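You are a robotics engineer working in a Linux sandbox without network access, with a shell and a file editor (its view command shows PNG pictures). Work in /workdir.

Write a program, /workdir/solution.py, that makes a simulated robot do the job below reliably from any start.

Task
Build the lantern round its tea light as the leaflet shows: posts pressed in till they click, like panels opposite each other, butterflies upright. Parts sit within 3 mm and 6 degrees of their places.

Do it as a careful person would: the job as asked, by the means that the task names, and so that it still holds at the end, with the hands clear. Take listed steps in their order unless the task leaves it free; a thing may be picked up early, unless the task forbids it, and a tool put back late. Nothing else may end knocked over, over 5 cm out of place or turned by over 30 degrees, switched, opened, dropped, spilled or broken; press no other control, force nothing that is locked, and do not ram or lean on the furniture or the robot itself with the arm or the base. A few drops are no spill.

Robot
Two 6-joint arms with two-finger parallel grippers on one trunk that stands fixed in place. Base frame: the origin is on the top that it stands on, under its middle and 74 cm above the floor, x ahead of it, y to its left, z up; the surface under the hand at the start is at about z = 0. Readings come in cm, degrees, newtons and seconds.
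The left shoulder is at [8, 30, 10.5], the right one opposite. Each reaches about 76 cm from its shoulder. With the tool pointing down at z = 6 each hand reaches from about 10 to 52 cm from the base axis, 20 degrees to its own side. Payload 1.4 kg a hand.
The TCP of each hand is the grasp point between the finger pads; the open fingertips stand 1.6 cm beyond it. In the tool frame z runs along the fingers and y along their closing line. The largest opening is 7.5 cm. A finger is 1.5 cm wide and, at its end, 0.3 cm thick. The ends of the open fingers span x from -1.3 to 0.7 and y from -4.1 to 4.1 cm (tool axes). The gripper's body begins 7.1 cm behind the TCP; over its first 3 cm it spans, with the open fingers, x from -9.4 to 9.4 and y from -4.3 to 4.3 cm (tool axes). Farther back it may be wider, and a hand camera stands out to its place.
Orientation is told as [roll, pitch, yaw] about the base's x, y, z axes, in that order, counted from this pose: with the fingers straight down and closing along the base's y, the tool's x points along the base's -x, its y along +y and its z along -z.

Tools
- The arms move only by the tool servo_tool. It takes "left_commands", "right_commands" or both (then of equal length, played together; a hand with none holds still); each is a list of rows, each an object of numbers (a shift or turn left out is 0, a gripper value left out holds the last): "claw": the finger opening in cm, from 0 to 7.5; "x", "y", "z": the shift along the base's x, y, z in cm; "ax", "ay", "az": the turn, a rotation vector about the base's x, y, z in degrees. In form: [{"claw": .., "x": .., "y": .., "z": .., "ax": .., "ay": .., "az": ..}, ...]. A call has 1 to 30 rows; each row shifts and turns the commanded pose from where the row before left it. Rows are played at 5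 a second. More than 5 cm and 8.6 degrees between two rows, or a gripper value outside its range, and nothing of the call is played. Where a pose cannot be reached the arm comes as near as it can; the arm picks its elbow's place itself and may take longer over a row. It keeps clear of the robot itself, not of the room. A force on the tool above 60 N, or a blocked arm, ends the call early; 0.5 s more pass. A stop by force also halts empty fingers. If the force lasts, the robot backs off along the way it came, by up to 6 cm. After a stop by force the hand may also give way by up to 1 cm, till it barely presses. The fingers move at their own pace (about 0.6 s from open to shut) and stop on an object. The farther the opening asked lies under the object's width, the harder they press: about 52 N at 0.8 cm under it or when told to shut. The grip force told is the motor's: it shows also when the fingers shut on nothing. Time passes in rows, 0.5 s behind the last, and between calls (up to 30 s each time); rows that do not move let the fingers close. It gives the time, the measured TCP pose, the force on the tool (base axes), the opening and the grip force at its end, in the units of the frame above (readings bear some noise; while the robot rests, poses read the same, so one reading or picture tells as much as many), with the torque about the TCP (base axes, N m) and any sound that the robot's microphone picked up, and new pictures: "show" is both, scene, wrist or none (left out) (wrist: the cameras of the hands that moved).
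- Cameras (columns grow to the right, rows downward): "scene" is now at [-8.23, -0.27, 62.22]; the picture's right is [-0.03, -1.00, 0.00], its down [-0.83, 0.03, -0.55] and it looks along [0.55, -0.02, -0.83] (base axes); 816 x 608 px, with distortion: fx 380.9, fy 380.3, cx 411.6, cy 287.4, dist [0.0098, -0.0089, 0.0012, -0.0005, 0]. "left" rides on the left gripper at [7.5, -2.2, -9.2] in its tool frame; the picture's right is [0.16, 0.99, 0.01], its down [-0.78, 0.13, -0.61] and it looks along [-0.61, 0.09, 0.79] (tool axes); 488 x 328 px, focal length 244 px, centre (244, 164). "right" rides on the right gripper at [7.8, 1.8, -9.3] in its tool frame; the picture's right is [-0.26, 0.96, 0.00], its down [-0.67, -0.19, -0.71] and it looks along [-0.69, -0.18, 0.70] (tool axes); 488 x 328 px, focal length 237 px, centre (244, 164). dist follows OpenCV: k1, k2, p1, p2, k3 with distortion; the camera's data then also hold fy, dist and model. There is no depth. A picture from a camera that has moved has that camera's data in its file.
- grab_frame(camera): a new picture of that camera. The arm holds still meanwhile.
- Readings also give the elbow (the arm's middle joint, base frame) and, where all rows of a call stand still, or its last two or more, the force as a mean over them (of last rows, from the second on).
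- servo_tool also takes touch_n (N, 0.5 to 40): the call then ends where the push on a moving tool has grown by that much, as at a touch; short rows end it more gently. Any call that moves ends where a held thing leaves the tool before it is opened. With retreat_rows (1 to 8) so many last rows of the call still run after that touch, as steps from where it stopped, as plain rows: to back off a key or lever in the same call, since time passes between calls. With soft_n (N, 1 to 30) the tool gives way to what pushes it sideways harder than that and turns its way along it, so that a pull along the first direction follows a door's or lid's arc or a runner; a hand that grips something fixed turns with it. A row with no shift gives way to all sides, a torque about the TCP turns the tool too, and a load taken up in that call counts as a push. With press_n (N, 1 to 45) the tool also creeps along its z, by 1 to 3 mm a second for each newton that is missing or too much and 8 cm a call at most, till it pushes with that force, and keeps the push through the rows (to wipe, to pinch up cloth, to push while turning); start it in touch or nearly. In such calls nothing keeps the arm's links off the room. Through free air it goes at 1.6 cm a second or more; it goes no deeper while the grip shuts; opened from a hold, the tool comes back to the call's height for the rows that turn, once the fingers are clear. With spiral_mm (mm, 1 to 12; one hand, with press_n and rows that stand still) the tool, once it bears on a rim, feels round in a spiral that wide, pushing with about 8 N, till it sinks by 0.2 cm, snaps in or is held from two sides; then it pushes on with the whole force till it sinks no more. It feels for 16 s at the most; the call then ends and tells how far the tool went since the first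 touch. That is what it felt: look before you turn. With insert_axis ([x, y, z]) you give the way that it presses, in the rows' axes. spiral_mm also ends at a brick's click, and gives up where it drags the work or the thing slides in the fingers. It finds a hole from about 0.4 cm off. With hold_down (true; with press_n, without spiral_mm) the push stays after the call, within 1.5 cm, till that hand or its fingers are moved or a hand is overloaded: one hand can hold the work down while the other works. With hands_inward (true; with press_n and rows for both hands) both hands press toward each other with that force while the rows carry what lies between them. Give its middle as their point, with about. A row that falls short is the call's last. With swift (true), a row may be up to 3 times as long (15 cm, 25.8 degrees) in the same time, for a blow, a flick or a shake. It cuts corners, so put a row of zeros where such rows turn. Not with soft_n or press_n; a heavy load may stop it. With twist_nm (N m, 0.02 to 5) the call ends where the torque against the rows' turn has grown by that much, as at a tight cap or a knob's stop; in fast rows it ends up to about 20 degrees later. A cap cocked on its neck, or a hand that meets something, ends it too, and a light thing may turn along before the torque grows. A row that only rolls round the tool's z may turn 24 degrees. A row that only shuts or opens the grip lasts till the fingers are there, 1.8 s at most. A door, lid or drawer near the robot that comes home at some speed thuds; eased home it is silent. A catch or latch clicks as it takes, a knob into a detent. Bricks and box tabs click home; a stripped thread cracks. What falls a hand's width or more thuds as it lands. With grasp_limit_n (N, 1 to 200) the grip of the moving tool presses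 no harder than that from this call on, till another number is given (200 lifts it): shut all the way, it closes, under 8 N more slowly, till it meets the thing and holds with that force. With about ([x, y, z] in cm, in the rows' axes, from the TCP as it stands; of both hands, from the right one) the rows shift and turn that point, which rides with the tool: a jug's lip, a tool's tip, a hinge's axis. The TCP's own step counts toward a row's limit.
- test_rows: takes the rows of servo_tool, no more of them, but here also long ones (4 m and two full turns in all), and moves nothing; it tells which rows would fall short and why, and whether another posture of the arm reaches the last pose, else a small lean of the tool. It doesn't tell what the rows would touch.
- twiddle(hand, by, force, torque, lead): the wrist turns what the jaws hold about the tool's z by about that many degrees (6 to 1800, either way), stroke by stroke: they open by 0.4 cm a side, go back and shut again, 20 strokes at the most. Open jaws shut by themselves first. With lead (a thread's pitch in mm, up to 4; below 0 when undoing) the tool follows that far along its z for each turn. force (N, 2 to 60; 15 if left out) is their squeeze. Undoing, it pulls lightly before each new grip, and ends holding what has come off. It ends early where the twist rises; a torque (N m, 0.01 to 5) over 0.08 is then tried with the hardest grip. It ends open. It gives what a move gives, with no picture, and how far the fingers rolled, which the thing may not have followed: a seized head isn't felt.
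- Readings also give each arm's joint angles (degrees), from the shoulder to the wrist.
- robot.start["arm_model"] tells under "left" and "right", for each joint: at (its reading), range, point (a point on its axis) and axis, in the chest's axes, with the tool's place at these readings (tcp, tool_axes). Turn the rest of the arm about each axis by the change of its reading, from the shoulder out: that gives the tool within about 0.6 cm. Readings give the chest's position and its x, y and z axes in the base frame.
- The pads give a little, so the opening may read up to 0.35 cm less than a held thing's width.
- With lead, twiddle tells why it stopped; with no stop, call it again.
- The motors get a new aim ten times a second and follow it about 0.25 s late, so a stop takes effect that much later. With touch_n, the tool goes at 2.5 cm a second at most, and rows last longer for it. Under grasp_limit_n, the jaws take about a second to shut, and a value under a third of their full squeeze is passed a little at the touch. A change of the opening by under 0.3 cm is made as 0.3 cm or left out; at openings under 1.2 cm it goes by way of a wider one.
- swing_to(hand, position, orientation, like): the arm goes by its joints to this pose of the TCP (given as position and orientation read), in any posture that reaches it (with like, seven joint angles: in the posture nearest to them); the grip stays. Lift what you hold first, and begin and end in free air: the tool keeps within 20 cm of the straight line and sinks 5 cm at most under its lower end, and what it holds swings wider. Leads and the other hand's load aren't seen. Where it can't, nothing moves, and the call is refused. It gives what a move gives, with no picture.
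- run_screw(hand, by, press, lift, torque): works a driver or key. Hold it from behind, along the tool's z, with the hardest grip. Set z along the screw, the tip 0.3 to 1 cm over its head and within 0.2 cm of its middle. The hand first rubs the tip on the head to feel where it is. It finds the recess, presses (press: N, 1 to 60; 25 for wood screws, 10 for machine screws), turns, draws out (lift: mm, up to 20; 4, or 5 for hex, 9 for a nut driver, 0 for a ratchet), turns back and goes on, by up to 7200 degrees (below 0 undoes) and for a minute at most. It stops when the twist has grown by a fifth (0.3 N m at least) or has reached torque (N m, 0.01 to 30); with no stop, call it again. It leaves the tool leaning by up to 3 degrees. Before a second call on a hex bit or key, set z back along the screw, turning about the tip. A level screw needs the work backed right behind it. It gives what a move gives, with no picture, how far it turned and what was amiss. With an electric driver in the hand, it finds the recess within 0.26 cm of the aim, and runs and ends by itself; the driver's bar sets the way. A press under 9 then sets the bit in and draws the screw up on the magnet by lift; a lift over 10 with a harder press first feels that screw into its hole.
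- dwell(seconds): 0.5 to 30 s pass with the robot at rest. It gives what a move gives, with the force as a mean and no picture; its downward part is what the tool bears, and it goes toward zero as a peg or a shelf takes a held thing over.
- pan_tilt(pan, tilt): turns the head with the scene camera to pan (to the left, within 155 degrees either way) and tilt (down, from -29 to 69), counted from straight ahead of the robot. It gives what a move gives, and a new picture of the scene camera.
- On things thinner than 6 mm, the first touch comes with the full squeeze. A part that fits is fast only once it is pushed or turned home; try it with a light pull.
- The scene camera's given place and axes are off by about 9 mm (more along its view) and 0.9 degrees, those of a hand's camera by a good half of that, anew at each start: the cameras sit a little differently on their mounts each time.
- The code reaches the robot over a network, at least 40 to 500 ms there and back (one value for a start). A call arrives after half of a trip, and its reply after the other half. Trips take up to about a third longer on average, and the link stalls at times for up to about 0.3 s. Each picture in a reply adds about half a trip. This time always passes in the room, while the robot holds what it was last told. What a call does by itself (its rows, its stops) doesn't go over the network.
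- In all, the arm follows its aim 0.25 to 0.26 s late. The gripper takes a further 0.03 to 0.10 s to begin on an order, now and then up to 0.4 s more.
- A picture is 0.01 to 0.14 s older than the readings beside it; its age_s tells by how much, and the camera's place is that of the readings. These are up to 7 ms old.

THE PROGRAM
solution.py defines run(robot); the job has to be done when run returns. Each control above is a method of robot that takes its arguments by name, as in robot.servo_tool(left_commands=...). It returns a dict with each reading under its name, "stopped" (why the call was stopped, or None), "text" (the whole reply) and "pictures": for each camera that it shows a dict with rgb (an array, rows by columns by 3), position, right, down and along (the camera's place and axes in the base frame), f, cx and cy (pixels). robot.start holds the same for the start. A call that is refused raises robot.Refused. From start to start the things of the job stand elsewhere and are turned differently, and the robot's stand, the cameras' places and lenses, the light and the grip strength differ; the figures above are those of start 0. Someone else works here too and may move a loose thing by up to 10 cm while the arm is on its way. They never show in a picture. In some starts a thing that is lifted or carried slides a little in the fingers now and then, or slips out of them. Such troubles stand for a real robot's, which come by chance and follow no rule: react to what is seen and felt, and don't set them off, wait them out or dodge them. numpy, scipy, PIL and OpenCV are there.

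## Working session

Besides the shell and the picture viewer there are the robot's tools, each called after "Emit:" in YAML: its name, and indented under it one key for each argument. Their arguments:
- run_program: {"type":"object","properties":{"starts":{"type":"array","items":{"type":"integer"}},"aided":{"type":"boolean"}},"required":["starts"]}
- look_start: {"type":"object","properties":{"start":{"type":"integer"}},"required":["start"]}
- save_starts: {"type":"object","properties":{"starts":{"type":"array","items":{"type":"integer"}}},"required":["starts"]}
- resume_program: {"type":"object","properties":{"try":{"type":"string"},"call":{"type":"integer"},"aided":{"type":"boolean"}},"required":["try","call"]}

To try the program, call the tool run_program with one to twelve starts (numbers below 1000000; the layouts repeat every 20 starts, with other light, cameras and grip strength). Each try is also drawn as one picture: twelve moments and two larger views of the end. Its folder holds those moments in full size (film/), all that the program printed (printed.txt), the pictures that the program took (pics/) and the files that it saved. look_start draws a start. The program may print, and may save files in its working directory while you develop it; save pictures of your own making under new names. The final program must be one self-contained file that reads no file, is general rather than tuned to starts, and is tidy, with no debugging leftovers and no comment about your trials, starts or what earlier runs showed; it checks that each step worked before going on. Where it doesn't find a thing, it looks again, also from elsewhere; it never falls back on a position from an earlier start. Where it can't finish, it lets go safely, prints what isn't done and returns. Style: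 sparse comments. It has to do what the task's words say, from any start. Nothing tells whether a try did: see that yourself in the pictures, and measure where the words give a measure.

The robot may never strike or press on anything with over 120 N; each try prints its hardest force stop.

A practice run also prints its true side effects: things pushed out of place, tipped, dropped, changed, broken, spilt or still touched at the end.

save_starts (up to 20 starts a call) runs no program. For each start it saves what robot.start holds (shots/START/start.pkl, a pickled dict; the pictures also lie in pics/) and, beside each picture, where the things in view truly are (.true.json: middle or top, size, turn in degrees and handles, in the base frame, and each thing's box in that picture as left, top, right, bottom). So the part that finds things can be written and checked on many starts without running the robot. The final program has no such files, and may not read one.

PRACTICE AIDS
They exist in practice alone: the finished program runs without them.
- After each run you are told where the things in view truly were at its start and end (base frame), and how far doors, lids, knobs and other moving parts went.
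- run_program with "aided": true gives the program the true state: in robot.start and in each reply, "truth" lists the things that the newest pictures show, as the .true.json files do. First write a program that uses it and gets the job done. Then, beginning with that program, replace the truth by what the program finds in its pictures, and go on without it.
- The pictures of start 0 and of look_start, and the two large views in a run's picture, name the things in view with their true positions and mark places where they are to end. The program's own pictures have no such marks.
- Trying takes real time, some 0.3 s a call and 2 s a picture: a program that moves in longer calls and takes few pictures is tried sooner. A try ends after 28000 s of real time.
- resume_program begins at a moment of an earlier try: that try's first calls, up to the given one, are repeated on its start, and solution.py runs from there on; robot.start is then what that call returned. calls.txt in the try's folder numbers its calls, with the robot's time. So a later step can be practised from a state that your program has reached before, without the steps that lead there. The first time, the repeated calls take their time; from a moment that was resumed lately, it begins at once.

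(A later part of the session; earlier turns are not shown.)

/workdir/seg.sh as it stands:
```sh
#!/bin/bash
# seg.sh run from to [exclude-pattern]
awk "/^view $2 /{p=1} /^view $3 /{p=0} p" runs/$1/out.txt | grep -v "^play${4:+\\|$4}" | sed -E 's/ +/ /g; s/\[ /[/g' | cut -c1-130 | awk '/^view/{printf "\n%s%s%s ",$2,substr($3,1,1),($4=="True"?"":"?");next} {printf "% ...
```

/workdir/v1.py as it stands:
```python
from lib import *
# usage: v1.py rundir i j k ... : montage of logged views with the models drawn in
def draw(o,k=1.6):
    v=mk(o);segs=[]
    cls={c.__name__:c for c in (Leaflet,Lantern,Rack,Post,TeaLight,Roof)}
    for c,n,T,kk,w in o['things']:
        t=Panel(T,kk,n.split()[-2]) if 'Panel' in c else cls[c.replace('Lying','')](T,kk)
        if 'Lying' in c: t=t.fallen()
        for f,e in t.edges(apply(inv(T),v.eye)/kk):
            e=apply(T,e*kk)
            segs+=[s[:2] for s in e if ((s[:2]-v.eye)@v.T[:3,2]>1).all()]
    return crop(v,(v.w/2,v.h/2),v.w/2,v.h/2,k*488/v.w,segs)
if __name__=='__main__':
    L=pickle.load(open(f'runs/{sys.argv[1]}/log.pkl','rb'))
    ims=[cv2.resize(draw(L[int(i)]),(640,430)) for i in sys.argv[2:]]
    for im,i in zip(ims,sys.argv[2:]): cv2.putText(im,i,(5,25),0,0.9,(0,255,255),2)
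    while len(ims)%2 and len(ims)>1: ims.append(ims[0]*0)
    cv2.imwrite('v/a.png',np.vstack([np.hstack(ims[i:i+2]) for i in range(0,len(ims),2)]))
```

Emit:
run_program:
  starts: [147,141,142,145,140,136]

```text
start 147: the program ran to its end; ended at 469 s after 282 calls; force stops 0; side effects: none; picture: runs/036_start147/film.png
truly, at the start (base frame, cm): square lantern base middle [30.5, -13.5, 0.6], turned 11.0 degrees; teal butterfly panel middle [29.1, 10.3, 4.7], turned -114.0 degrees; purple flower panel middle [32.7, 8.7, 4.7], turned -114.0 degrees; teal butterfly panel middle [36.2, 7.1, 4.7], turned -114.0 degrees; purple flower panel middle [39.8, 5.5, 4.7], turned -114.0 degrees; white wax tea light middle [23.4, -27.6, 1.4], turned -126.0 degrees; lantern roof middle [34.0, -30.5, 3.3], turned -141.0 degrees; grooved post middle [26.2, 4.2, 4.7], turned 130.0 degrees; grooved post middle [29.8, 2.6, 4.7], turned -154.0 degrees; grooved post middle [33.3, 1.1, 4.7], turned -83.0 degrees; grooved post middle [36.9, -0.5, 4.7], turned 36.0 degrees; roof board middle [29.0, -29.6, 0.2], turned -99.0 degrees; lantern leaflet middle [58.2, -15.1, 12.1], turned -92.0 degrees; panel rack middle [33.4, 6.0, 0.8], turned -114.0 degrees; pink napkin middle [26.6, -64.2, 1.2], its own corners [[22.4, -66.7, -0.3], [18.0, -60.0, -0.3], [24.4, -52.8, -0.3], [36.3, -74.3, -0.3]], 32% lying open
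truly, at the end (base frame, cm): square lantern base middle [30.4, -13.6, 0.6], turned 13.0 degrees; teal butterfly panel middle [29.1, 10.3, 4.7], turned -114.0 degrees; purple flower panel middle [32.7, 8.7, 4.7], turned -114.0 degrees; teal butterfly panel middle [36.3, 7.1, 4.7], turned -114.0 degrees; purple flower panel middle [39.9, 5.5, 4.7], turned -114.0 degrees; white wax tea light middle [30.5, -13.7, 1.8], turned -112.0 degrees; lantern roof middle [34.0, -30.5, 3.3], turned -141.0 degrees; grooved post middle [34.7, -16.3, 4.8], turned 13.0 degrees; grooved post middle [27.8, -17.9, 4.8], turned 103.0 degrees; grooved post middle [33.1, -9.4, 4.8], turned -77.0 degrees; grooved post middle [26.2, -11.0, 4.8], turned 13.0 degrees; roof board middle [29.0, -29.6, 0.2], turned -99.0 degrees; pink napkin middle [26.6, -64.2, 1.2], its own corners [[22.4, -66.7, -0.3], [18.0, -60.0, -0.3], [24.4, -52.8, -0.3], [36.3, -74.3, -0.3]], 32% lying open; panel rack middle [33.4, 6.0, 0.8], turned -114.0 degrees; lantern leaflet middle [58.2, -15.1, 12.1], turned -92.0 degrees

start 141: the program ran to its end; ended at 467 s after 251 calls; force stops 0; side effects: none; picture: runs/036_start141/film.png
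truly, at the start (base frame, cm): square lantern base middle [20.6, -10.6, 0.5], turned -15.0 degrees; teal butterfly panel middle [11.7, 13.4, 4.7], turned -78.0 degrees; purple flower panel middle [15.7, 14.2, 4.7], turned -78.0 degrees; teal butterfly panel middle [19.6, 15.0, 4.7], turned -78.0 degrees; purple flower panel middle [23.5, 15.8, 4.7], turned -78.0 degrees; white wax tea light middle [22.8, -21.6, 1.3], turned 20.0 degrees; lantern roof middle [33.3, -29.6, 3.2], turned -41.0 degrees; grooved post middle [12.9, 6.6, 4.7], turned -64.0 degrees; grooved post middle [16.8, 7.4, 4.7], turned 140.0 degrees; grooved post middle [20.8, 8.3, 4.7], turned -144.0 degrees; grooved post middle [24.7, 9.1, 4.7], turned 130.0 degrees; roof board middle [27.5, -26.1, 0.1], turned -85.0 degrees; lantern leaflet middle [47.2, -4.5, 11.9], turned -72.0 degrees; panel rack middle [17.9, 12.3, 0.7], turned -78.0 degrees; pink napkin middle [37.7, -57.1, 1.1], its own corners [[34.7, -61.0, -0.4], [28.2, -56.2, -0.4], [31.6, -47.2, -0.4], [50.4, -63.1, -0.4]], 32% lying open
truly, at the end (base frame, cm): square lantern base middle [20.6, -10.6, 0.5], turned -15.0 degrees; teal butterfly panel middle [11.8, 13.4, 4.7], turned -78.0 degrees; purple flower panel middle [15.7, 14.2, 4.7], turned -78.0 degrees; teal butterfly panel middle [19.6, 15.0, 4.7], turned -78.0 degrees; purple flower panel middle [23.5, 15.9, 4.7], turned -78.0 degrees; white wax tea light middle [20.7, -10.6, 1.7], turned 34.0 degrees; lantern roof middle [33.3, -29.6, 3.2], turned -41.0 degrees; grooved post middle [18.0, -6.2, 4.8], turned -106.0 degrees; grooved post middle [16.1, -13.2, 4.8], turned 75.0 degrees; grooved post middle [25.0, -8.1, 4.8], turned -106.0 degrees; grooved post middle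 [23.1, -15.1, 4.8], turned 165.0 degrees; roof board middle [27.5, -26.1, 0.1], turned -85.0 degrees; pink napkin middle [37.7, -57.1, 1.1], its own corners [[34.7, -61.0, -0.4], [28.2, -56.2, -0.4], [31.6, -47.2, -0.4], [50.4, -63.1, -0.4]], 32% lying open; panel rack middle [17.9, 12.3, 0.7], turned -78.0 degrees

start 142: the program ran to its end; ended at 505 s after 297 calls; force stops 0; side effects: none; picture: runs/036_start142/film.png
truly, at the start (base frame, cm): square lantern base middle [28.0, -1.0, 0.9], turned 39.0 degrees; teal butterfly panel middle [27.2, 18.2, 5.0], turned -91.0 degrees; purple flower panel middle [23.3, 18.3, 5.0], turned -91.0 degrees; teal butterfly panel middle [31.2, 18.1, 5.0], turned -91.0 degrees; purple flower panel middle [35.1, 18.0, 5.0], turned -91.0 degrees; white wax tea light middle [25.4, -19.1, 1.7], turned 39.0 degrees; lantern roof middle [37.3, -16.7, 3.3], turned 100.0 degrees; grooved post middle [23.1, 11.5, 5.0], turned -94.0 degrees; grooved post middle [27.1, 11.4, 5.0], turned -59.0 degrees; grooved post middle [31.0, 11.3, 5.0], turned -107.0 degrees; grooved post middle [35.0, 11.2, 5.0], turned -66.0 degrees; roof board middle [29.5, -22.5, 0.4], turned -87.0 degrees; panel rack middle [29.1, 15.9, 1.0], turned -91.0 degrees; lantern leaflet middle [52.9, 6.1, 12.6], turned -88.0 degrees; pink napkin middle [33.1, -55.3, 1.5], its own corners [[29.3, -58.4, 0.0], [24.0, -52.4, 0.0], [29.2, -44.3, 0.0], [44.2, -63.8, 0.0]], 32% lying open
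truly, at the end (base frame, cm): square lantern base middle [28.0, -1.0, 0.9], turned 39.0 degrees; teal butterfly panel middle [27.2, 18.2, 5.0], turned -91.0 degrees; purple flower panel middle [23.3, 18.2, 5.0], turned -91.0 degrees; teal butterfly panel middle [31.2, 18.1, 5.0], turned -91.0 degrees; purple flower panel middle [35.1, 18.0, 5.0], turned -91.0 degrees; white wax tea light middle [27.9, -1.1, 2.1], turned 53.0 degrees; lantern roof middle [37.3, -16.7, 3.3], turned 100.0 degrees; grooved post middle [33.1, -1.6, 5.1], turned -141.0 degrees; grooved post middle [27.5, -6.1, 5.1], turned 39.0 degrees; grooved post middle [23.0, -0.5, 5.1], turned -141.0 degrees; grooved post middle [28.6, 4.0, 5.1], turned -140.0 degrees; pink napkin middle [33.1, -55.3, 1.5], its own corners [[29.3, -58.4, 0.0], [24.0, -52.4, 0.0], [29.2, -44.3, 0.0], [44.2, -63.8, 0.0]], 32% lying open; roof board middle [29.5, -22.5, 0.4], turned -87.0 degrees; panel rack middle [29.2, 15.9, 1.0], turned -91.0 degrees

start 145: the program ran to its end; ended at 645 s after 399 calls; force stops 0; side effects: none; picture: runs/036_start145/film.png
truly, at the start (base frame, cm): square lantern base middle [20.5, -12.8, 0.3], turned 77.0 degrees; teal butterfly panel middle [22.3, 12.7, 4.4], turned -99.0 degrees; purple flower panel middle [26.1, 12.1, 4.4], turned -99.0 degrees; teal butterfly panel middle [30.0, 11.6, 4.4], turned -99.0 degrees; purple flower panel middle [33.8, 11.0, 4.4], turned -99.0 degrees; white wax tea light middle [14.5, -29.9, 1.3], turned -19.0 degrees; lantern roof middle [26.3, -34.0, 3.2], turned 91.0 degrees; grooved post middle [21.1, 6.2, 4.4], turned 178.0 degrees; grooved post middle [24.9, 5.6, 4.4], turned -12.0 degrees; grooved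 post middle [28.7, 5.0, 4.4], turned -161.0 degrees; grooved post middle [32.6, 4.4, 4.4], turned -116.0 degrees; roof board middle [22.1, -29.5, 0.0], turned -97.0 degrees; lantern leaflet middle [51.9, -9.6, 12.6], turned -95.0 degrees; panel rack middle [27.5, 9.7, 0.5], turned -99.0 degrees; pink napkin middle [20.7, -61.1, 1.0], its own corners [[16.5, -63.6, -0.5], [12.2, -56.8, -0.5], [18.7, -49.7, -0.5], [30.3, -71.3, -0.5]], 32% lying open
truly, at the end (base frame, cm): square lantern base middle [20.5, -12.8, 0.3], turned 77.0 degrees; teal butterfly panel middle [22.3, 12.7, 4.4], turned -99.0 degrees; purple flower panel middle [26.1, 12.1, 4.4], turned -99.0 degrees; teal butterfly panel middle [30.0, 11.6, 4.4], turned -99.0 degrees; purple flower panel middle [33.8, 11.0, 4.4], turned -99.0 degrees; white wax tea light middle [20.4, -12.8, 1.5], turned 46.0 degrees; lantern roof middle [26.6, -34.3, 3.2], turned 91.0 degrees; grooved post middle [23.2, -17.0, 4.5], turned -102.0 degrees; grooved post middle [16.3, -15.5, 4.5], turned -13.0 degrees; grooved post middle [24.8, -10.2, 4.5], turned 167.0 degrees; grooved post middle [17.9, -8.6, 4.5], turned -103.0 degrees; roof board middle [22.1, -29.5, 0.0], turned -97.0 degrees; pink napkin middle [20.7, -61.1, 1.0], its own corners [[16.5, -63.6, -0.5], [12.2, -56.8, -0.5], [18.7, -49.7, -0.5], [30.3, -71.3, -0.5]], 32% lying open; panel rack middle [27.5, 9.7, 0.5], turned -99.0 degrees; lantern leaflet middle [51.9, -9.6, 12.6], turned -95.0 degrees

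start 140: the program ran to its end; ended at 1170 s after 588 calls; force stops 0; side effects: none; picture: runs/036_start140/film.png
truly, at the start (base frame, cm): square lantern base middle [24.5, -2.5, 0.9], turned -96.0 degrees; teal butterfly panel middle [24.1, 19.4, 5.1], turned -92.0 degrees; purple flower panel middle [28.1, 19.3, 5.1], turned -92.0 degrees; teal butterfly panel middle [32.1, 19.2, 5.1], turned -92.0 degrees; purple flower panel middle [36.1, 19.0, 5.1], turned -92.0 degrees; white wax tea light middle [24.7, -16.5, 1.8], turned 24.0 degrees; lantern roof middle [31.1, -28.0, 3.7], turned -120.0 degrees; grooved post middle [23.6, 12.6, 5.1], turned 153.0 degrees; grooved post middle [27.6, 12.4, 5.1], turned 121.0 degrees; grooved post middle [31.6, 12.3, 5.1], turned -52.0 degrees; grooved post middle [35.7, 12.2, 5.1], turned -61.0 degrees; roof board middle [28.1, -21.5, 0.5], turned -102.0 degrees; panel rack middle [29.8, 16.9, 1.1], turned -92.0 degrees; lantern leaflet middle [57.0, -8.5, 13.1], turned -94.0 degrees; pink napkin middle [27.9, -54.4, 1.5], its own corners [[23.9, -57.2, 0.0], [19.1, -50.8, 0.0], [25.0, -43.2, 0.0], [38.3, -63.8, 0.0]], 32% lying open
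truly, at the end (base frame, cm): square lantern base middle [24.2, -2.5, 0.9], turned -95.0 degrees; teal butterfly panel middle [24.2, 19.4, 5.1], turned -92.0 degrees; purple flower panel middle [28.2, 19.3, 5.1], turned -92.0 degrees; teal butterfly panel middle [32.2, 19.2, 5.1], turned -92.0 degrees; purple flower panel middle [36.2, 19.1, 5.1], turned -92.0 degrees; white wax tea light middle [24.2, -2.6, 2.1], turned 43.0 degrees; lantern roof middle [31.1, -28.0, 3.7], turned -120.0 degrees; grooved post middle [27.5, -6.4, 5.2], turned 175.0 degrees; grooved post middle [28.2, 0.8, 5.2], turned 175.0 degrees; grooved post middle [20.3, -5.8, 5.2], turned -95.0 degrees; grooved post middle [20.9, 1.4, 5.2], turned 84.0 degrees; pink napkin middle [27.9, -54.4, 1.5], its own corners [[23.9, -57.2, 0.0], [19.1, -50.8, 0.0], [25.0, -43.2, 0.0], [38.3, -63.8, 0.0]], 32% lying open; roof board middle [28.1, -21.5, 0.5], turned -102.0 degrees; panel rack middle [29.8, 17.0, 1.1], turned -92.0 degrees

start 136: the program ran to its end; ended at 649 s after 398 calls; force stops 0; side effects: none; picture: runs/036_start136/film.png
truly, at the start (base frame, cm): square lantern base middle [31.3, -6.5, 0.2], turned 41.0 degrees; teal butterfly panel middle [26.7, 16.9, 4.4], turned -88.0 degrees; purple flower panel middle [30.7, 17.1, 4.4], turned -88.0 degrees; teal butterfly panel middle [34.6, 17.2, 4.4], turned -88.0 degrees; purple flower panel middle [38.6, 17.4, 4.4], turned -88.0 degrees; white wax tea light middle [25.6, -20.9, 1.1], turned 43.0 degrees; lantern roof middle [33.0, -25.8, 3.0], turned 83.0 degrees; grooved post middle [26.7, 10.1, 4.4], turned -86.0 degrees; grooved post middle [30.7, 10.2, 4.4], turned 41.0 degrees; grooved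 post middle [34.7, 10.4, 4.4], turned 76.0 degrees; grooved post middle [38.7, 10.6, 4.4], turned -72.0 degrees; roof board middle [29.6, -24.2, -0.2], turned -102.0 degrees; lantern leaflet middle [52.5, -14.3, 12.2], turned -97.0 degrees; panel rack middle [32.5, 14.9, 0.4], turned -88.0 degrees; pink napkin middle [29.3, -55.0, 0.8], its own corners [[25.3, -57.8, -0.7], [20.5, -51.4, -0.7], [26.4, -43.8, -0.7], [39.8, -64.4, -0.7]], 32% lying open
truly, at the end (base frame, cm): square lantern base middle [31.3, -6.6, 0.2], turned 42.0 degrees; teal butterfly panel middle [26.7, 16.9, 4.4], turned -88.0 degrees; purple flower panel middle [30.7, 17.1, 4.4], turned -88.0 degrees; teal butterfly panel middle [34.7, 17.2, 4.4], turned -88.0 degrees; purple flower panel middle [38.6, 17.4, 4.4], turned -88.0 degrees; white wax tea light middle [31.3, -6.6, 1.4], turned 71.0 degrees; lantern roof middle [33.0, -25.8, 3.0], turned 83.0 degrees; grooved post middle [36.4, -6.9, 4.5], turned -138.0 degrees; grooved post middle [31.0, -11.7, 4.5], turned -49.0 degrees; grooved post middle [26.2, -6.2, 4.5], turned 42.0 degrees; grooved post middle [31.6, -1.5, 4.5], turned -138.0 degrees; pink napkin middle [29.3, -55.0, 0.8], its own corners [[25.3, -57.8, -0.7], [20.5, -51.4, -0.7], [26.4, -43.8, -0.7], [39.8, -64.4, -0.7]], 32% lying open; roof board middle [29.6, -24.2, -0.2], turned -102.0 degrees; panel rack middle [32.5, 14.9, 0.4], turned -88.0 degrees; lantern leaflet middle [52.5, -14.3, 12.2], turned -97.0 degrees
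```

```bash
cd /workdir && cat > s3.py <<'E'
import sys,glob,re
num=lambda l:[float(x) for x in re.findall(r'-?\d+\.?\d*',l)]
for d in sorted(glob.glob(f'runs/{sys.argv[1]}_*')):
    o=d[9:];v=0
    for l in open(d+'/out.txt'):
        g=num(l)
        if l.startswith('view'): v=int(g[0])
        if l.startswith('LIE'): o+=f'\n  @{v} lie x{g[0]:.1f} z{g[2]:.1f} a{g[4]:.0f}:'
        if l.startswith('slide') and abs(g[0])>0.27: o+=f' sl{g[0]:.1f}'
        if l.startswith('SOUND'): o+=f' S{-g[3]/10:.2f}'
        if l.startswith('DIP post'): o+=f' D{-g[3]/10:.2f}'
        if l.startswith(('UNCL','TROUBLE','STOP','OFFER')): o+=f' [{v} {l.strip()[:60]}]'
    print(o)
E
python3 s3.py 036
```

```text
start136
  @20 lie x-0.7 z-2.7 a2: sl-3.6 S0.12 D0.82
  @31 lie x-0.3 z-1.1 a3: sl-1.0 S-0.12 D-0.10 D-0.10 D0.40
  @57 lie x-0.3 z-0.1 a1: D0.06 D0.74
  @72 lie x0.2 z-2.1 a-3: sl-2.1 S0.00 D0.48
start140
  @20 lie x-0.5 z-2.2 a4: sl-2.1 S-0.25 D-0.24 D-0.23 S-0.25 D0.37
  @47 lie x0.0 z-3.5 a0: sl-3.1 S-0.26 D0.28
  @61 lie x-0.6 z-2.8 a3: [61 STOP stopped in row 18 (left hand): the held thing left the ] [61 TROUBLE the left arm was stopped on its way] [70 TROUBLE the fallen post lies where it cannot be picked up]
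  @73 lie x0.1 z-3.3 a-1: sl-3.0 S-0.23 D0.30 [88 TROUBLE the fallen post is no longer where it was] [94 TROUBLE the fallen post is no longer where it was] [100 TROUBLE the fallen post is no longer where it was] [107 OFFER left -1 -10 [ 18. -12.  17.] 50] [108 TROUBLE no arm can bring the post to its place] [117 OFFER right 1 0 [18. -4. 17.] 50] [120 TROUBLE the post is not to be seen in the other hand] [129 OFFER left 1 0 [18. -4. 17.] 50] S0.08 D0.53
start141
  @21 lie x-0.6 z-1.3 a3: sl-1.1 S-0.08 D0.56
  @35 lie x0.8 z-3.2 a-4: sl-2.8 S-0.35 D0.21
  @46 lie x0.4 z-1.2 a-4: sl-1.2 S-0.05 D0.57
  @56 lie x0.4 z-2.8 a-2: sl-2.5 S-0.28 D0.23
start142
  @24 lie x0.9 z-3.2 a-3: sl-2.6 S-0.61 D-0.06
  @35 lie x-0.5 z-2.2 a4: sl-2.1 S-0.28 D0.45
  @46 lie x0.9 z-3.4 a-5: sl-3.2 S-0.28 D0.33
  @62 lie x-0.5 z-2.2 a4: sl-1.9 S-0.35 D0.14
start145 [10 STOP None out of reach, approached as far as the arm can: ro] [10 STOP None out of reach, approached as far as the arm can: ro] [10 STOP None out of reach, approached as far as the arm can: ro] [11 STOP None out of reach, approached as far as the arm can: ro] [11 STOP None out of reach, approached as far as the arm can: ro] [11 TROUBLE the fingers did not close on the tea light] [11 STOP None out of reach, approached as far as the arm can: ro] [11 STOP None out of reach, approached as far as the arm can: ro] [12 TROUBLE it found no way there; nothing moved Traceback (most] [13 TROUBLE it found no way there; nothing moved Traceback (most] [14 TROUBLE it found no way there; nothing moved Traceback (most] [15 TROUBLE it found no way there; nothing moved Traceback (most]
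  @50 lie x-0.2 z-0.7 a0: sl-0.8 S0.03 D0.61
  @62 lie x-0.2 z-0.4 a2: sl-1.2 S-0.18 D-0.15 D0.40
  @75 lie x-0.8 z-0.2 a4: S-0.05 D0.58
  @87 lie x0.6 z-3.1 a-3: sl-2.8 sl-0.3 S-0.18 D0.38
start147
  @20 lie x0.2 z-1.6 a-0: sl-1.3 S-0.32 D0.15
  @31 lie x0.4 z-2.2 a-2: sl-1.9 sl1.2 sl-1.2 sl0.4 sl-0.4 S-0.28 sl0.4 sl-0.4 D0.21
  @51 lie x-0.3 z-0.8 a0: sl-0.8 S0.00 D0.34
  @62 lie x0.6 z-2.1 a-4: sl-2.1 S-0.05 D0.51
```

```bash
cd /workdir && awk '/^view 8 /{p=1} /^view 47 /{p=0} p' runs/036_start145/out.txt | grep -vE '^\s+(File|\^|raise|return|self|arm|view|found|reply)|^$|^candidates|Refused' | sed -E 's/ +/ /g' | cut -c1-200 | head -70; ./seg.sh 036_start140 61 73; ./seg.sh 036_start140 82 132
```

```text
view 8 scene True 
view 9 right True 40.9
spot tea light 0.95 60 [ 0.1 0.26 0.24 -0. 0. -0. ]
PLAN tea light 4.99 right [0.19 0. 0.62] -7.0
view 10 right True 46.8
spot tea light 0.9 60 [0.01 0.02 0.03 0. 0. 0. ]
stereo 0.94 0.55 [ 0.01 -0.01 -0.02] [ 0. -0.02 -0.02 0. 0. 0. ]
STOP None out of reach, approached as far as the arm can: row 2 (row 2: the arm would meet the robot's body; short by 0.4 cm and 1.0 degrees)
right joints allow a turn about the to
STOP None out of reach, approached as far as the arm can: row 1 (row 1: the arm would meet the robot's body; short by 0.8 cm and 2.0 degrees)
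right joints allow a turn about the to
STOP None out of reach, approached as far as the arm can: row 1 (row 1: the arm would meet the robot's body; short by 0.4 cm and 1.0 degrees)
right joints allow a turn about the to
play [-1.15 -1.68 0.49 0. 1.31 2. ] [ 0.07 0.1 -0.05 -0.06 0.07 -0.05] [0.14 0.05 0.03 0.03 0.08 0.08]
view 11 right True 49.7
STOP None out of reach, approached as far as the arm can: row 1 (row 1: the arm would meet the robot's body; short by 0.5 cm and 1.0 degrees)
right joints allow a turn about the to
at [ 0.11 -0.08 -1.95 -0.01 -0.63 -0.68]
STOP None out of reach, approached as far as the arm can: row 4 (row 4: the arm would meet the robot's body; short by 0.4 cm and 0.0 degrees)
right joints allow a turn about the to
TROUBLE the fingers did not close on the tea light 
STOP None out of reach, approached as far as the arm can: row 1 (row 1: the arm would meet the robot's body; short by 0.7 cm and 1.0 degrees)
right joints allow a turn about the to
STOP None out of reach, approached as far as the arm can: row 5 (row 5: the arm would meet the robot's body; short by 0.3 cm and 0.0 degrees)
right joints allow a turn about the to
view 12 scene True 
TROUBLE it found no way there; nothing moved Traceback (most recent call last):
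 ~~~~~~~~~~^^^^^^^^^^^^^^^^^^^^^^^^^^^^^^^^^^^^^^^^^^^^^^^^^^^^^^^^^^^^^^^^^^^
 ~~~~~~~~~~~~~~~^^^^^^^^^^
 part.sighting = self.close_up(middle, 23, turn)
 ~~~~~~~~~~~~~^^^^^^^^^^^^^^^^^^
 ~~~~~~~~~~^^^^^^^^^^^^^^^^^^^^^^^^^^^^^^^^^^^^^^^^^^^^^^^^^^^^^^^^^^^^^^^
 ~~~~~~~~~~~^^
 ~~~~~~~~~~~~~~~~~~~^^^^^^^^^^^^^^^^^^^^^^^^^^^^^^^^^^^^^^^^^^^^^^^^^^^^^^^^^^^^^^^^^^^^^^^^^
 like=np.insert(self.aim, 2, 0).tolist()))
 ~~~~~~~~~~~~^^
view 13 scene True 
TROUBLE it found no way there; nothing moved Traceback (most recent call last):
 ~~~~~~~~~~^^^^^^^^^^^^^^^^^^^^^^^^^^^^^^^^^^^^^^^^^^^^^^^^^^^^^^^^^^^^^^^^^^^
 ~~~~~~~~~~~~~~~^^^^^^^^^^
 part.sighting = self.close_up(middle, 23, turn)
 ~~~~~~~~~~~~~^^^^^^^^^^^^^^^^^^
 ~~~~~~~~~~^^^^^^^^^^^^^^^^^^^^^^^^^^^^^^^^^^^^^^^^^^^^^^^^^^^^^^^^^^^^^^^
 ~~~~~~~~~~~^^
 ~~~~~~~~~~~~~~~~~~~^^^^^^^^^^^^^^^^^^^^^^^^^^^^^^^^^^^^^^^^^^^^^^^^^^^^^^^^^^^^^^^^^^^^^^^^^
 like=np.insert(self.aim, 2, 0).tolist()))
 ~~~~~~~~~~~~^^
view 14 scene True 
TROUBLE it found no way there; nothing moved Traceback (most recent call last):
 ~~~~~~~~~~^^^^^^^^^^^^^^^^^^^^^^^^^^^^^^^^^^^^^^^^^^^^^^^^^^^^^^^^^^^^^^^^^^^
 ~~~~~~~~~~~~~~~^^^^^^^^^^
 part.sighting = self.close_up(middle, 23, turn)
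 ~~~~~~~~~~~~~^^^^^^^^^^^^^^^^^^
 ~~~~~~~~~~^^^^^^^^^^^^^^^^^^^^^^^^^^^^^^^^^^^^^^^^^^^^^^^^^^^^^^^^^^^^^^^
 ~~~~~~~~~~~^^
 ~~~~~~~~~~~~~~~~~~~^^^^^^^^^^^^^^^^^^^^^^^^^^^^^^^^^^^^^^^^^^^^^^^^^^^^^^^^^^^^^^^^^^^^^^^^^
 like=np.insert(self.aim, 2, 0).tolist()))
 ~~~~~~~~~~~~^^
view 15 scene True 
TROUBLE it found no way there; nothing moved Traceback (most recent call last):
 ~~~~~~~~~~^^^^^^^^^^^^^^^^^^^^^^^^^^^^^^^^^^^^^^^^^^^^^^^^^^^^^^^^^^^^^^^^^^^
 ~~~~~~~~~~~~~~~^^^^^^^^^^
 part.sighting = self.close_up(middle, 23, turn)
 ~~~~~~~~~~~~~^^^^^^^^^^^^^^^^^^
 ~~~~~~~~~~^^^^^^^^^^^^^^^^^^^^^^^^^^^^^^^^^^^^^^^^^^^^^^^^^^^^^^^^^^^^^^^
 ~~~~~~~~~~~^^
 ~~~~~~~~~~~~~~~~~~~^^^^^^^^^^^^^^^^^^^^^^^^^^^^^^^^^^^^^^^^^^^^^^^^^^^^^^^^^^^^^^^^^^^^^^^^^
 like=np.insert(self.aim, 2, 0).tolist()))
 ~~~~~~~~~~~~^^
view 16 scene True 

61l at [-0.04 0.02 -0.02 0.07 -0.44 0. ]; LIE [-0.58 0. -2.8 0. 2.65 0. ]; STOP stopped in row 18 (left hand): the held thing left the tool; the commanded pose is now the measured one None; TROUBLE the left arm was stopped on its way ; 
62l spot post 0.21 10 [-1.29 0.46 -0. -0. 0. 26.82]; 
63l spot post 0.17 8 [-0.45 1.25 -0. 0. -0. 13.12]; 
64l spot post 0.11 5 [0.11 -0.12 0. 0. -0. -2.68]; 
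65l spot post 0.15 7 [0.16 1.29 0. -0. 0. 29.37]; 
66s candidates fallen post [(0.52, 30.0, 11.0), (0.49, 20.0, -2.0), (0.48, 28.0, -27.0), (0.39, 24.0, -8.0)]; candidates post [(0.35, 25.0, 8.0), (0.35, 25.0, 7.0), (0.35, 25.0, 6.0), (0.33, 28.0, -27.0)]; 
67s candidates fallen post [(0.53, 30.0, 11.0), (0.48, 20.0, -2.0), (0.48, 28.0, -27.0), (0.38, 24.0, -8.0)]; 
68l spot fallen post 0.94 98 [0.35 0.33 -0.43 -1.27 -0.73 -0.74]; 
69l spot fallen post 0.81 60 [-0.34 -1. 0.22 4.16 21.91 -174.22]; stereo 0.85 0.56 [-0.23 0.83 1.38] [0.06 1.17 0.28 -13.42 1.03 -2.79]; 
70l spot fallen post 0.94 101 [0.18 -0.02 -0.33 -2.94 13.26 172.5 ]; stereo 0.83 0.56 [-0.18 0.01 0.3 ] [-0.2 -0.24 0.29 9.74 -1.64 5.98]; TROUBLE the fallen post lies where it cannot be picked up ; 
71l spot post 0.91 30 [-0. 0. -0. 0. 0. 0.06]; PLAN post 1.58 left [-0.37 0. -2.58] 15.0; 
72l spot post 0.93 40 [0.02 -0.01 -0. 0. -0. 0.06]; 

82l track True 0.73 100 [0.01 0.01 0. 0.08]; slide -0.23; DIP post 1 [-2.06 -0.65 -3.04 -7.53 7.44 -7.12] [-1.4 1.4 -1.4]; push 6 [-1.4 1.4 -1.4] [21.17 -5.9 11.07] []; push 12 [0.09 -0.36 3.58] [21.13 -5.96 10.72] []; push 18 [0.75 -2.22 11.34] [21.08 -5.94 10.65] []; push 24 [0.64 -1.79 17.15] [21.07 -5.93 10.54] []; push 30 [-0.04 -0.86 21.35] [21.02 -5.81 10.36] []; push 36 [-0.36 0.42 24.97] [20.95 -5.74 10.08] []; 
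83l track True 0.81 157 [-0.03 0.06 -0. -1.02]; SEATED post None 0.81 38 [-0.02 0.05 0. -0. 0. 0.27]; DONE post 561.0; 
84s candidates fallen post [(0.55, 30.0, 11.0), (0.47, 28.0, -26.0), (0.42, 20.0, -3.0), (0.41, 13.0, 37.0)]; 
85l spot fallen post 0.92 101 [0.3 0.4 -0.59 -5.47 -0.26 -1.65]; 
86l spot fallen post 0.95 104 [-0.17 -0.23 -0.01 -14.55 -3.14 -176.46]; stereo 0.8 0.4 [-0.06 0.23 0.62] [-0.06 0.14 0.54 2.76 -2.99 0.52]; 
87l spot fallen post 0.91 100 [0.38 -0.04 -0.55 2.48 -8.68 178.72]; stereo 0.91 0.51 [-0.34 0.02 0.58] [-0.4 0.05 0.68 0.05 -0.65 0.03]; 
88l spot fallen post 0.35 32 [-0.02 -0.06 0.28 -0.62 0.02 -0.86]; TROUBLE the fallen post is no longer where it was ; 
89s candidates fallen post [(0.48, 28.0, -27.0), (0.43, 20.0, -3.0), (0.38, 14.0, -37.0), (0.38, 33.0, -25.0)]; candidates post [(0.34, 25.0, 12.0), (0.34, 28.0, -27.0), (0.32, 25.0, 13.0), (0.31, 10.0, 27.0)]; 
90s candidates fallen post [(0.55, 30.0, 11.0), (0.47, 28.0, -26.0), (0.42, 20.0, -3.0), (0.38, 30.0, 8.0)]; 
91l spot fallen post 0.92 101 [0.27 0.41 -0.55 -6.36 -0.06 -2.28]; 
92l spot fallen post 0.93 97 [-0.23 -0.12 0.61 1.82 -0.31 1.54]; stereo 0.91 0.4 [-0.03 0.09 0.25] [0.01 -0.01 -0.05 1.39 -1.07 0.04]; 
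93l spot fallen post 0.92 101 [0.36 0.01 -0.58 1.52 -1.1 0.02]; stereo 0.9 0.51 [-0.35 0.02 0.6 ] [-0.36 0.04 0.62 1.36 -1.21 0.81]; 
94l spot fallen post 0.58 42 [-0.06 0.03 0.36 -0.24 -0.04 -0.07]; TROUBLE the fallen post is no longer where it was ; 
95s candidates fallen post [(0.51, 30.0, 11.0), (0.48, 28.0, -27.0), (0.43, 20.0, -3.0), (0.37, 14.0, -37.0)]; candidates post [(0.42, 25.0, 8.0), (0.4, 26.0, 12.0), (0.38, 25.0, 12.0), (0.37, 25.0, 8.0)]; 
96s candidates fallen post [(0.55, 30.0, 11.0), (0.48, 28.0, -26.0), (0.43, 20.0, -3.0), (0.4, 30.0, 8.0)]; 
97l spot fallen post 0.97 107 [0.29 0.33 -0.63 -4.21 -0.5 -1.41]; 
98l spot fallen post 0.91 103 [-0.2 -0.09 0.23 3.18 -2.84 -178.25]; stereo 0.85 0.39 [-0.03 0.12 0.32] [-0.04 0.1 0.4 1.56 -1.41 0.73]; 
99l spot fallen post 0.94 101 [0.44 -0.08 -0.69 -9.33 -4.8 178.33]; stereo 0.92 0.51 [-0.38 0.02 0.64] [-0.45 0.09 0.77 1.49 -1.26 0.79]; 
100l spot fallen post 0.58 66 [-0.08 0.21 0.48 2.4 0.09 0.46]; TROUBLE the fallen post is no longer where it was ; 
101s candidates fallen post [(0.48, 28.0, -26.0), (0.41, 20.0, -3.0), (0.38, 33.0, -25.0), (0.38, 14.0, -37.0)]; candidates post [(0.35, 28.0, -27.0), (0.34, 25.0, 12.0), (0.32, 10.0, 27.0), (0.31, 25.0, 13.0)]; 
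102s candidates fallen post [(0.54, 30.0, 11.0), (0.48, 28.0, -26.0), (0.4, 20.0, -3.0), (0.4, 30.0, 8.0)]; 
103l spot fallen post 0.97 107 [0.27 0.39 -0.53 -6.08 0.03 -2.56]; 
104l spot fallen post 0.95 99 [-0.23 -0.11 0.57 -0.4 -11.65 2.43]; stereo 0.9 0.4 [-0.03 0.09 0.25] [0. 0.01 -0.01 3.1 -0.73 0.4 ]; 
105l spot fallen post 0.97 107 [0.29 -0.06 -0.47 2.93 0.56 1.07]; stereo 0.91 0.5 [-0.26 0.01 0.43] [-0.3 0.09 0.51 -0.91 -0.18 -0.59]; 
106l spot fallen post 0.92 34 [0.02 -0. -0.06 -0.97 0.11 -0.38]; stereo 0.9 0.61 [-0. 0.01 0.01] [-0.01 0.07 0.05 0.32 0.27 0.11]; 
107l at [0.03 0.04 -0.04 0.2 -0.2 0.14]; OFFER left -1 -10 [18. -12. 17.] 50; 
108r spot post 0.89 42 [1.4 1.56 0.01 0.27 2.09 -0.25]; TROUBLE no arm can bring the post to its place ; 
109l 
110l 
111s candidates fallen post [(0.49, 28.0, -27.0), (0.45, 20.0, -3.0), (0.44, 37.0, -6.0), (0.39, 30.0, -29.0)]; candidates post [(0.35, 30.0, -7.0), (0.35, 31.0, -6.0), (0.34, 28.0, -27.0), (0.33, 30.0, -7.0)]; 
112s candidates fallen post [(0.63, 37.0, -6.0), (0.49, 28.0, -27.0), (0.45, 20.0, -3.0), (0.39, 30.0, -29.0)]; 
113r spot fallen post 0.89 99 [0.51 -0.32 -0.14 2.37 -14.56 -178.41]; 
114r spot fallen post 0.97 104 [0.05 0.58 -0.36 -21.61 29.96 174.18]; stereo 0.9 0.54 [0.31 -0.02 -0.52] [0.24 -0.09 -0.49 1.03 1.02 0.12]; 
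115r spot fallen post 0.9 97 [-0.11 -0.23 0.34 27.37 -33.28 -172.38]; stereo 0.76 0.58 [0.1 0.21 -0.36] [0.12 0.2 -0.4 3.02 -1.51 -2.17]; 
116r spot fallen post 0.92 73 [0.02 -0.09 -0.19 -1.82 2.44 -1.1 ]; stereo 0.82 0.4 [-0.06 -0.03 0.08] [-0.05 0.11 0.16 3.04 -0.16 2.14]; 
117r at [-0.25 0.41 0.02 -0.16 -0.23 0.59]; OFFER right 1 0 [18. -4. 17.] 50; 
118l spot post 0.38 18 [-0.24 -0.35 0.03 0.11 -0.5 -0.53]; 
119l spot post 0.37 16 [-0.04 0.03 -0.03 0.69 0.51 -0.93]; 
120l spot post 0.45 21 [0.2 -0.1 0.01 0.21 0.2 0.21]; TROUBLE the post is not to be seen in the other hand ; 
121r 
122r 
123s candidates fallen post [(0.45, 20.0, -3.0), (0.36, 14.0, 36.0), (0.36, 24.0, 1.0), (0.34, 27.0, -27.0)]; candidates post [(0.31, 13.0, 32.0), (0.31, 12.0, 32.0), (0.31, 18.0, -7.0), (0.3, 25.0, -20.0)]; 
124s candidates fallen post [(0.58, 37.0, -0.0), (0.49, 28.0, -27.0), (0.44, 20.0, -3.0), (0.4, 30.0, -29.0)]; 
125r spot fallen post 0.92 90 [0.13 -0.38 0.27 6.27 5.13 179.29]; 
126r spot fallen post 0.92 104 [0.45 0.33 -0.95 9.41 -2.99 2.95]; stereo 0.95 0.54 [-0.27 -0.01 0.42] [-0.06 -0.01 0.09 1.01 -0.64 0.16]; 
127r spot fallen post 0.97 92 [0.07 -0.02 -0.09 -5.71 -7.16 -4.68]; stereo 0.95 0.57 [0.01 0.02 -0.04] [-0.05 0.03 0.04 6.78 4.33 4.16]; 
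128l spot fallen post 0.95 116 [0.05 0.13 -0.14 -2.61 0.05 -1.82]; stereo 0.96 0.82 [0.02 -0.01 -0.03] [0.04 -0.03 -0.08 -0.82 0.05 0.08]; 
129l at [-0.01 0.04 0.02 0.17 -0.17 -0.01]; OFFER left 1 0 [18. -4. 17.] 50; 
130r spot post 0.94 44 [0.15 0.17 -0. 0.17 0.36 -0.34]; PLAN post 1.23 right [-0.37 0. -2.58] 15.0; 
131r? spot post 0.93 128 [-0.16 -0.29 0.03 -3.59 0.53 0.09]; stereo 0.89 0.58 [0.09 0.26 -0.02] [0.11 0.27 -0.02 0.04 -0.91 1.28]; 
```

```bash
cd /workdir; awk '/^view 16 /{p=1} /^view 47 /{p=0} p' runs/036_start145/out.txt | grep -E '^(view|TROUBLE|STOP|PLAN|spot tea|at |DONE)' | sed -E 's/ +/ /g' | cut -c1-90 | tr '\n' ';'; python3 v1.py 036_start140 87 88 94 108 117 118
```

```text
view 16 scene True ;view 17 right True 73.1;spot tea light 0.95 60 [-0.11 0.08 0.28 -0. -0. -0. ];PLAN tea light 6.06 right [0.44 0. 0.57] -16.0;view 18 right True 79.2;spot tea light 0.96 64 [ 0.01 0.01 -0. 0. 0. -0. ];view 19 right True 84.1;at [-0. -0.01 0.08 0.07 0.27 0.12];view 20 right True 98.2;view 21 right True 102.3;view 22 right True 107.9;view 23 right True 110.5;view 24 right True 115.4;view 25 right True 121.9;view 26 right True 124.5;view 27 right True 129.4;view 28 right True 137.4;view 29 right True 142.3;view 30 right True 149.7;view 31 right True 153.6;view 32 right True 157.8;view 33 right True 162.7;view 34 right True 168.0;view 35 right True 172.1;view 36 right True 176.9;view 37 right True 186.6;view 38 right True 191.5;view 39 right True 198.9;view 40 right True 202.5;view 41 right True 208.0;view 42 right True 212.8;view 43 right True 219.4;view 44 right True 222.0;view 45 right True 227.0;view 46 right True 234.6;
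```

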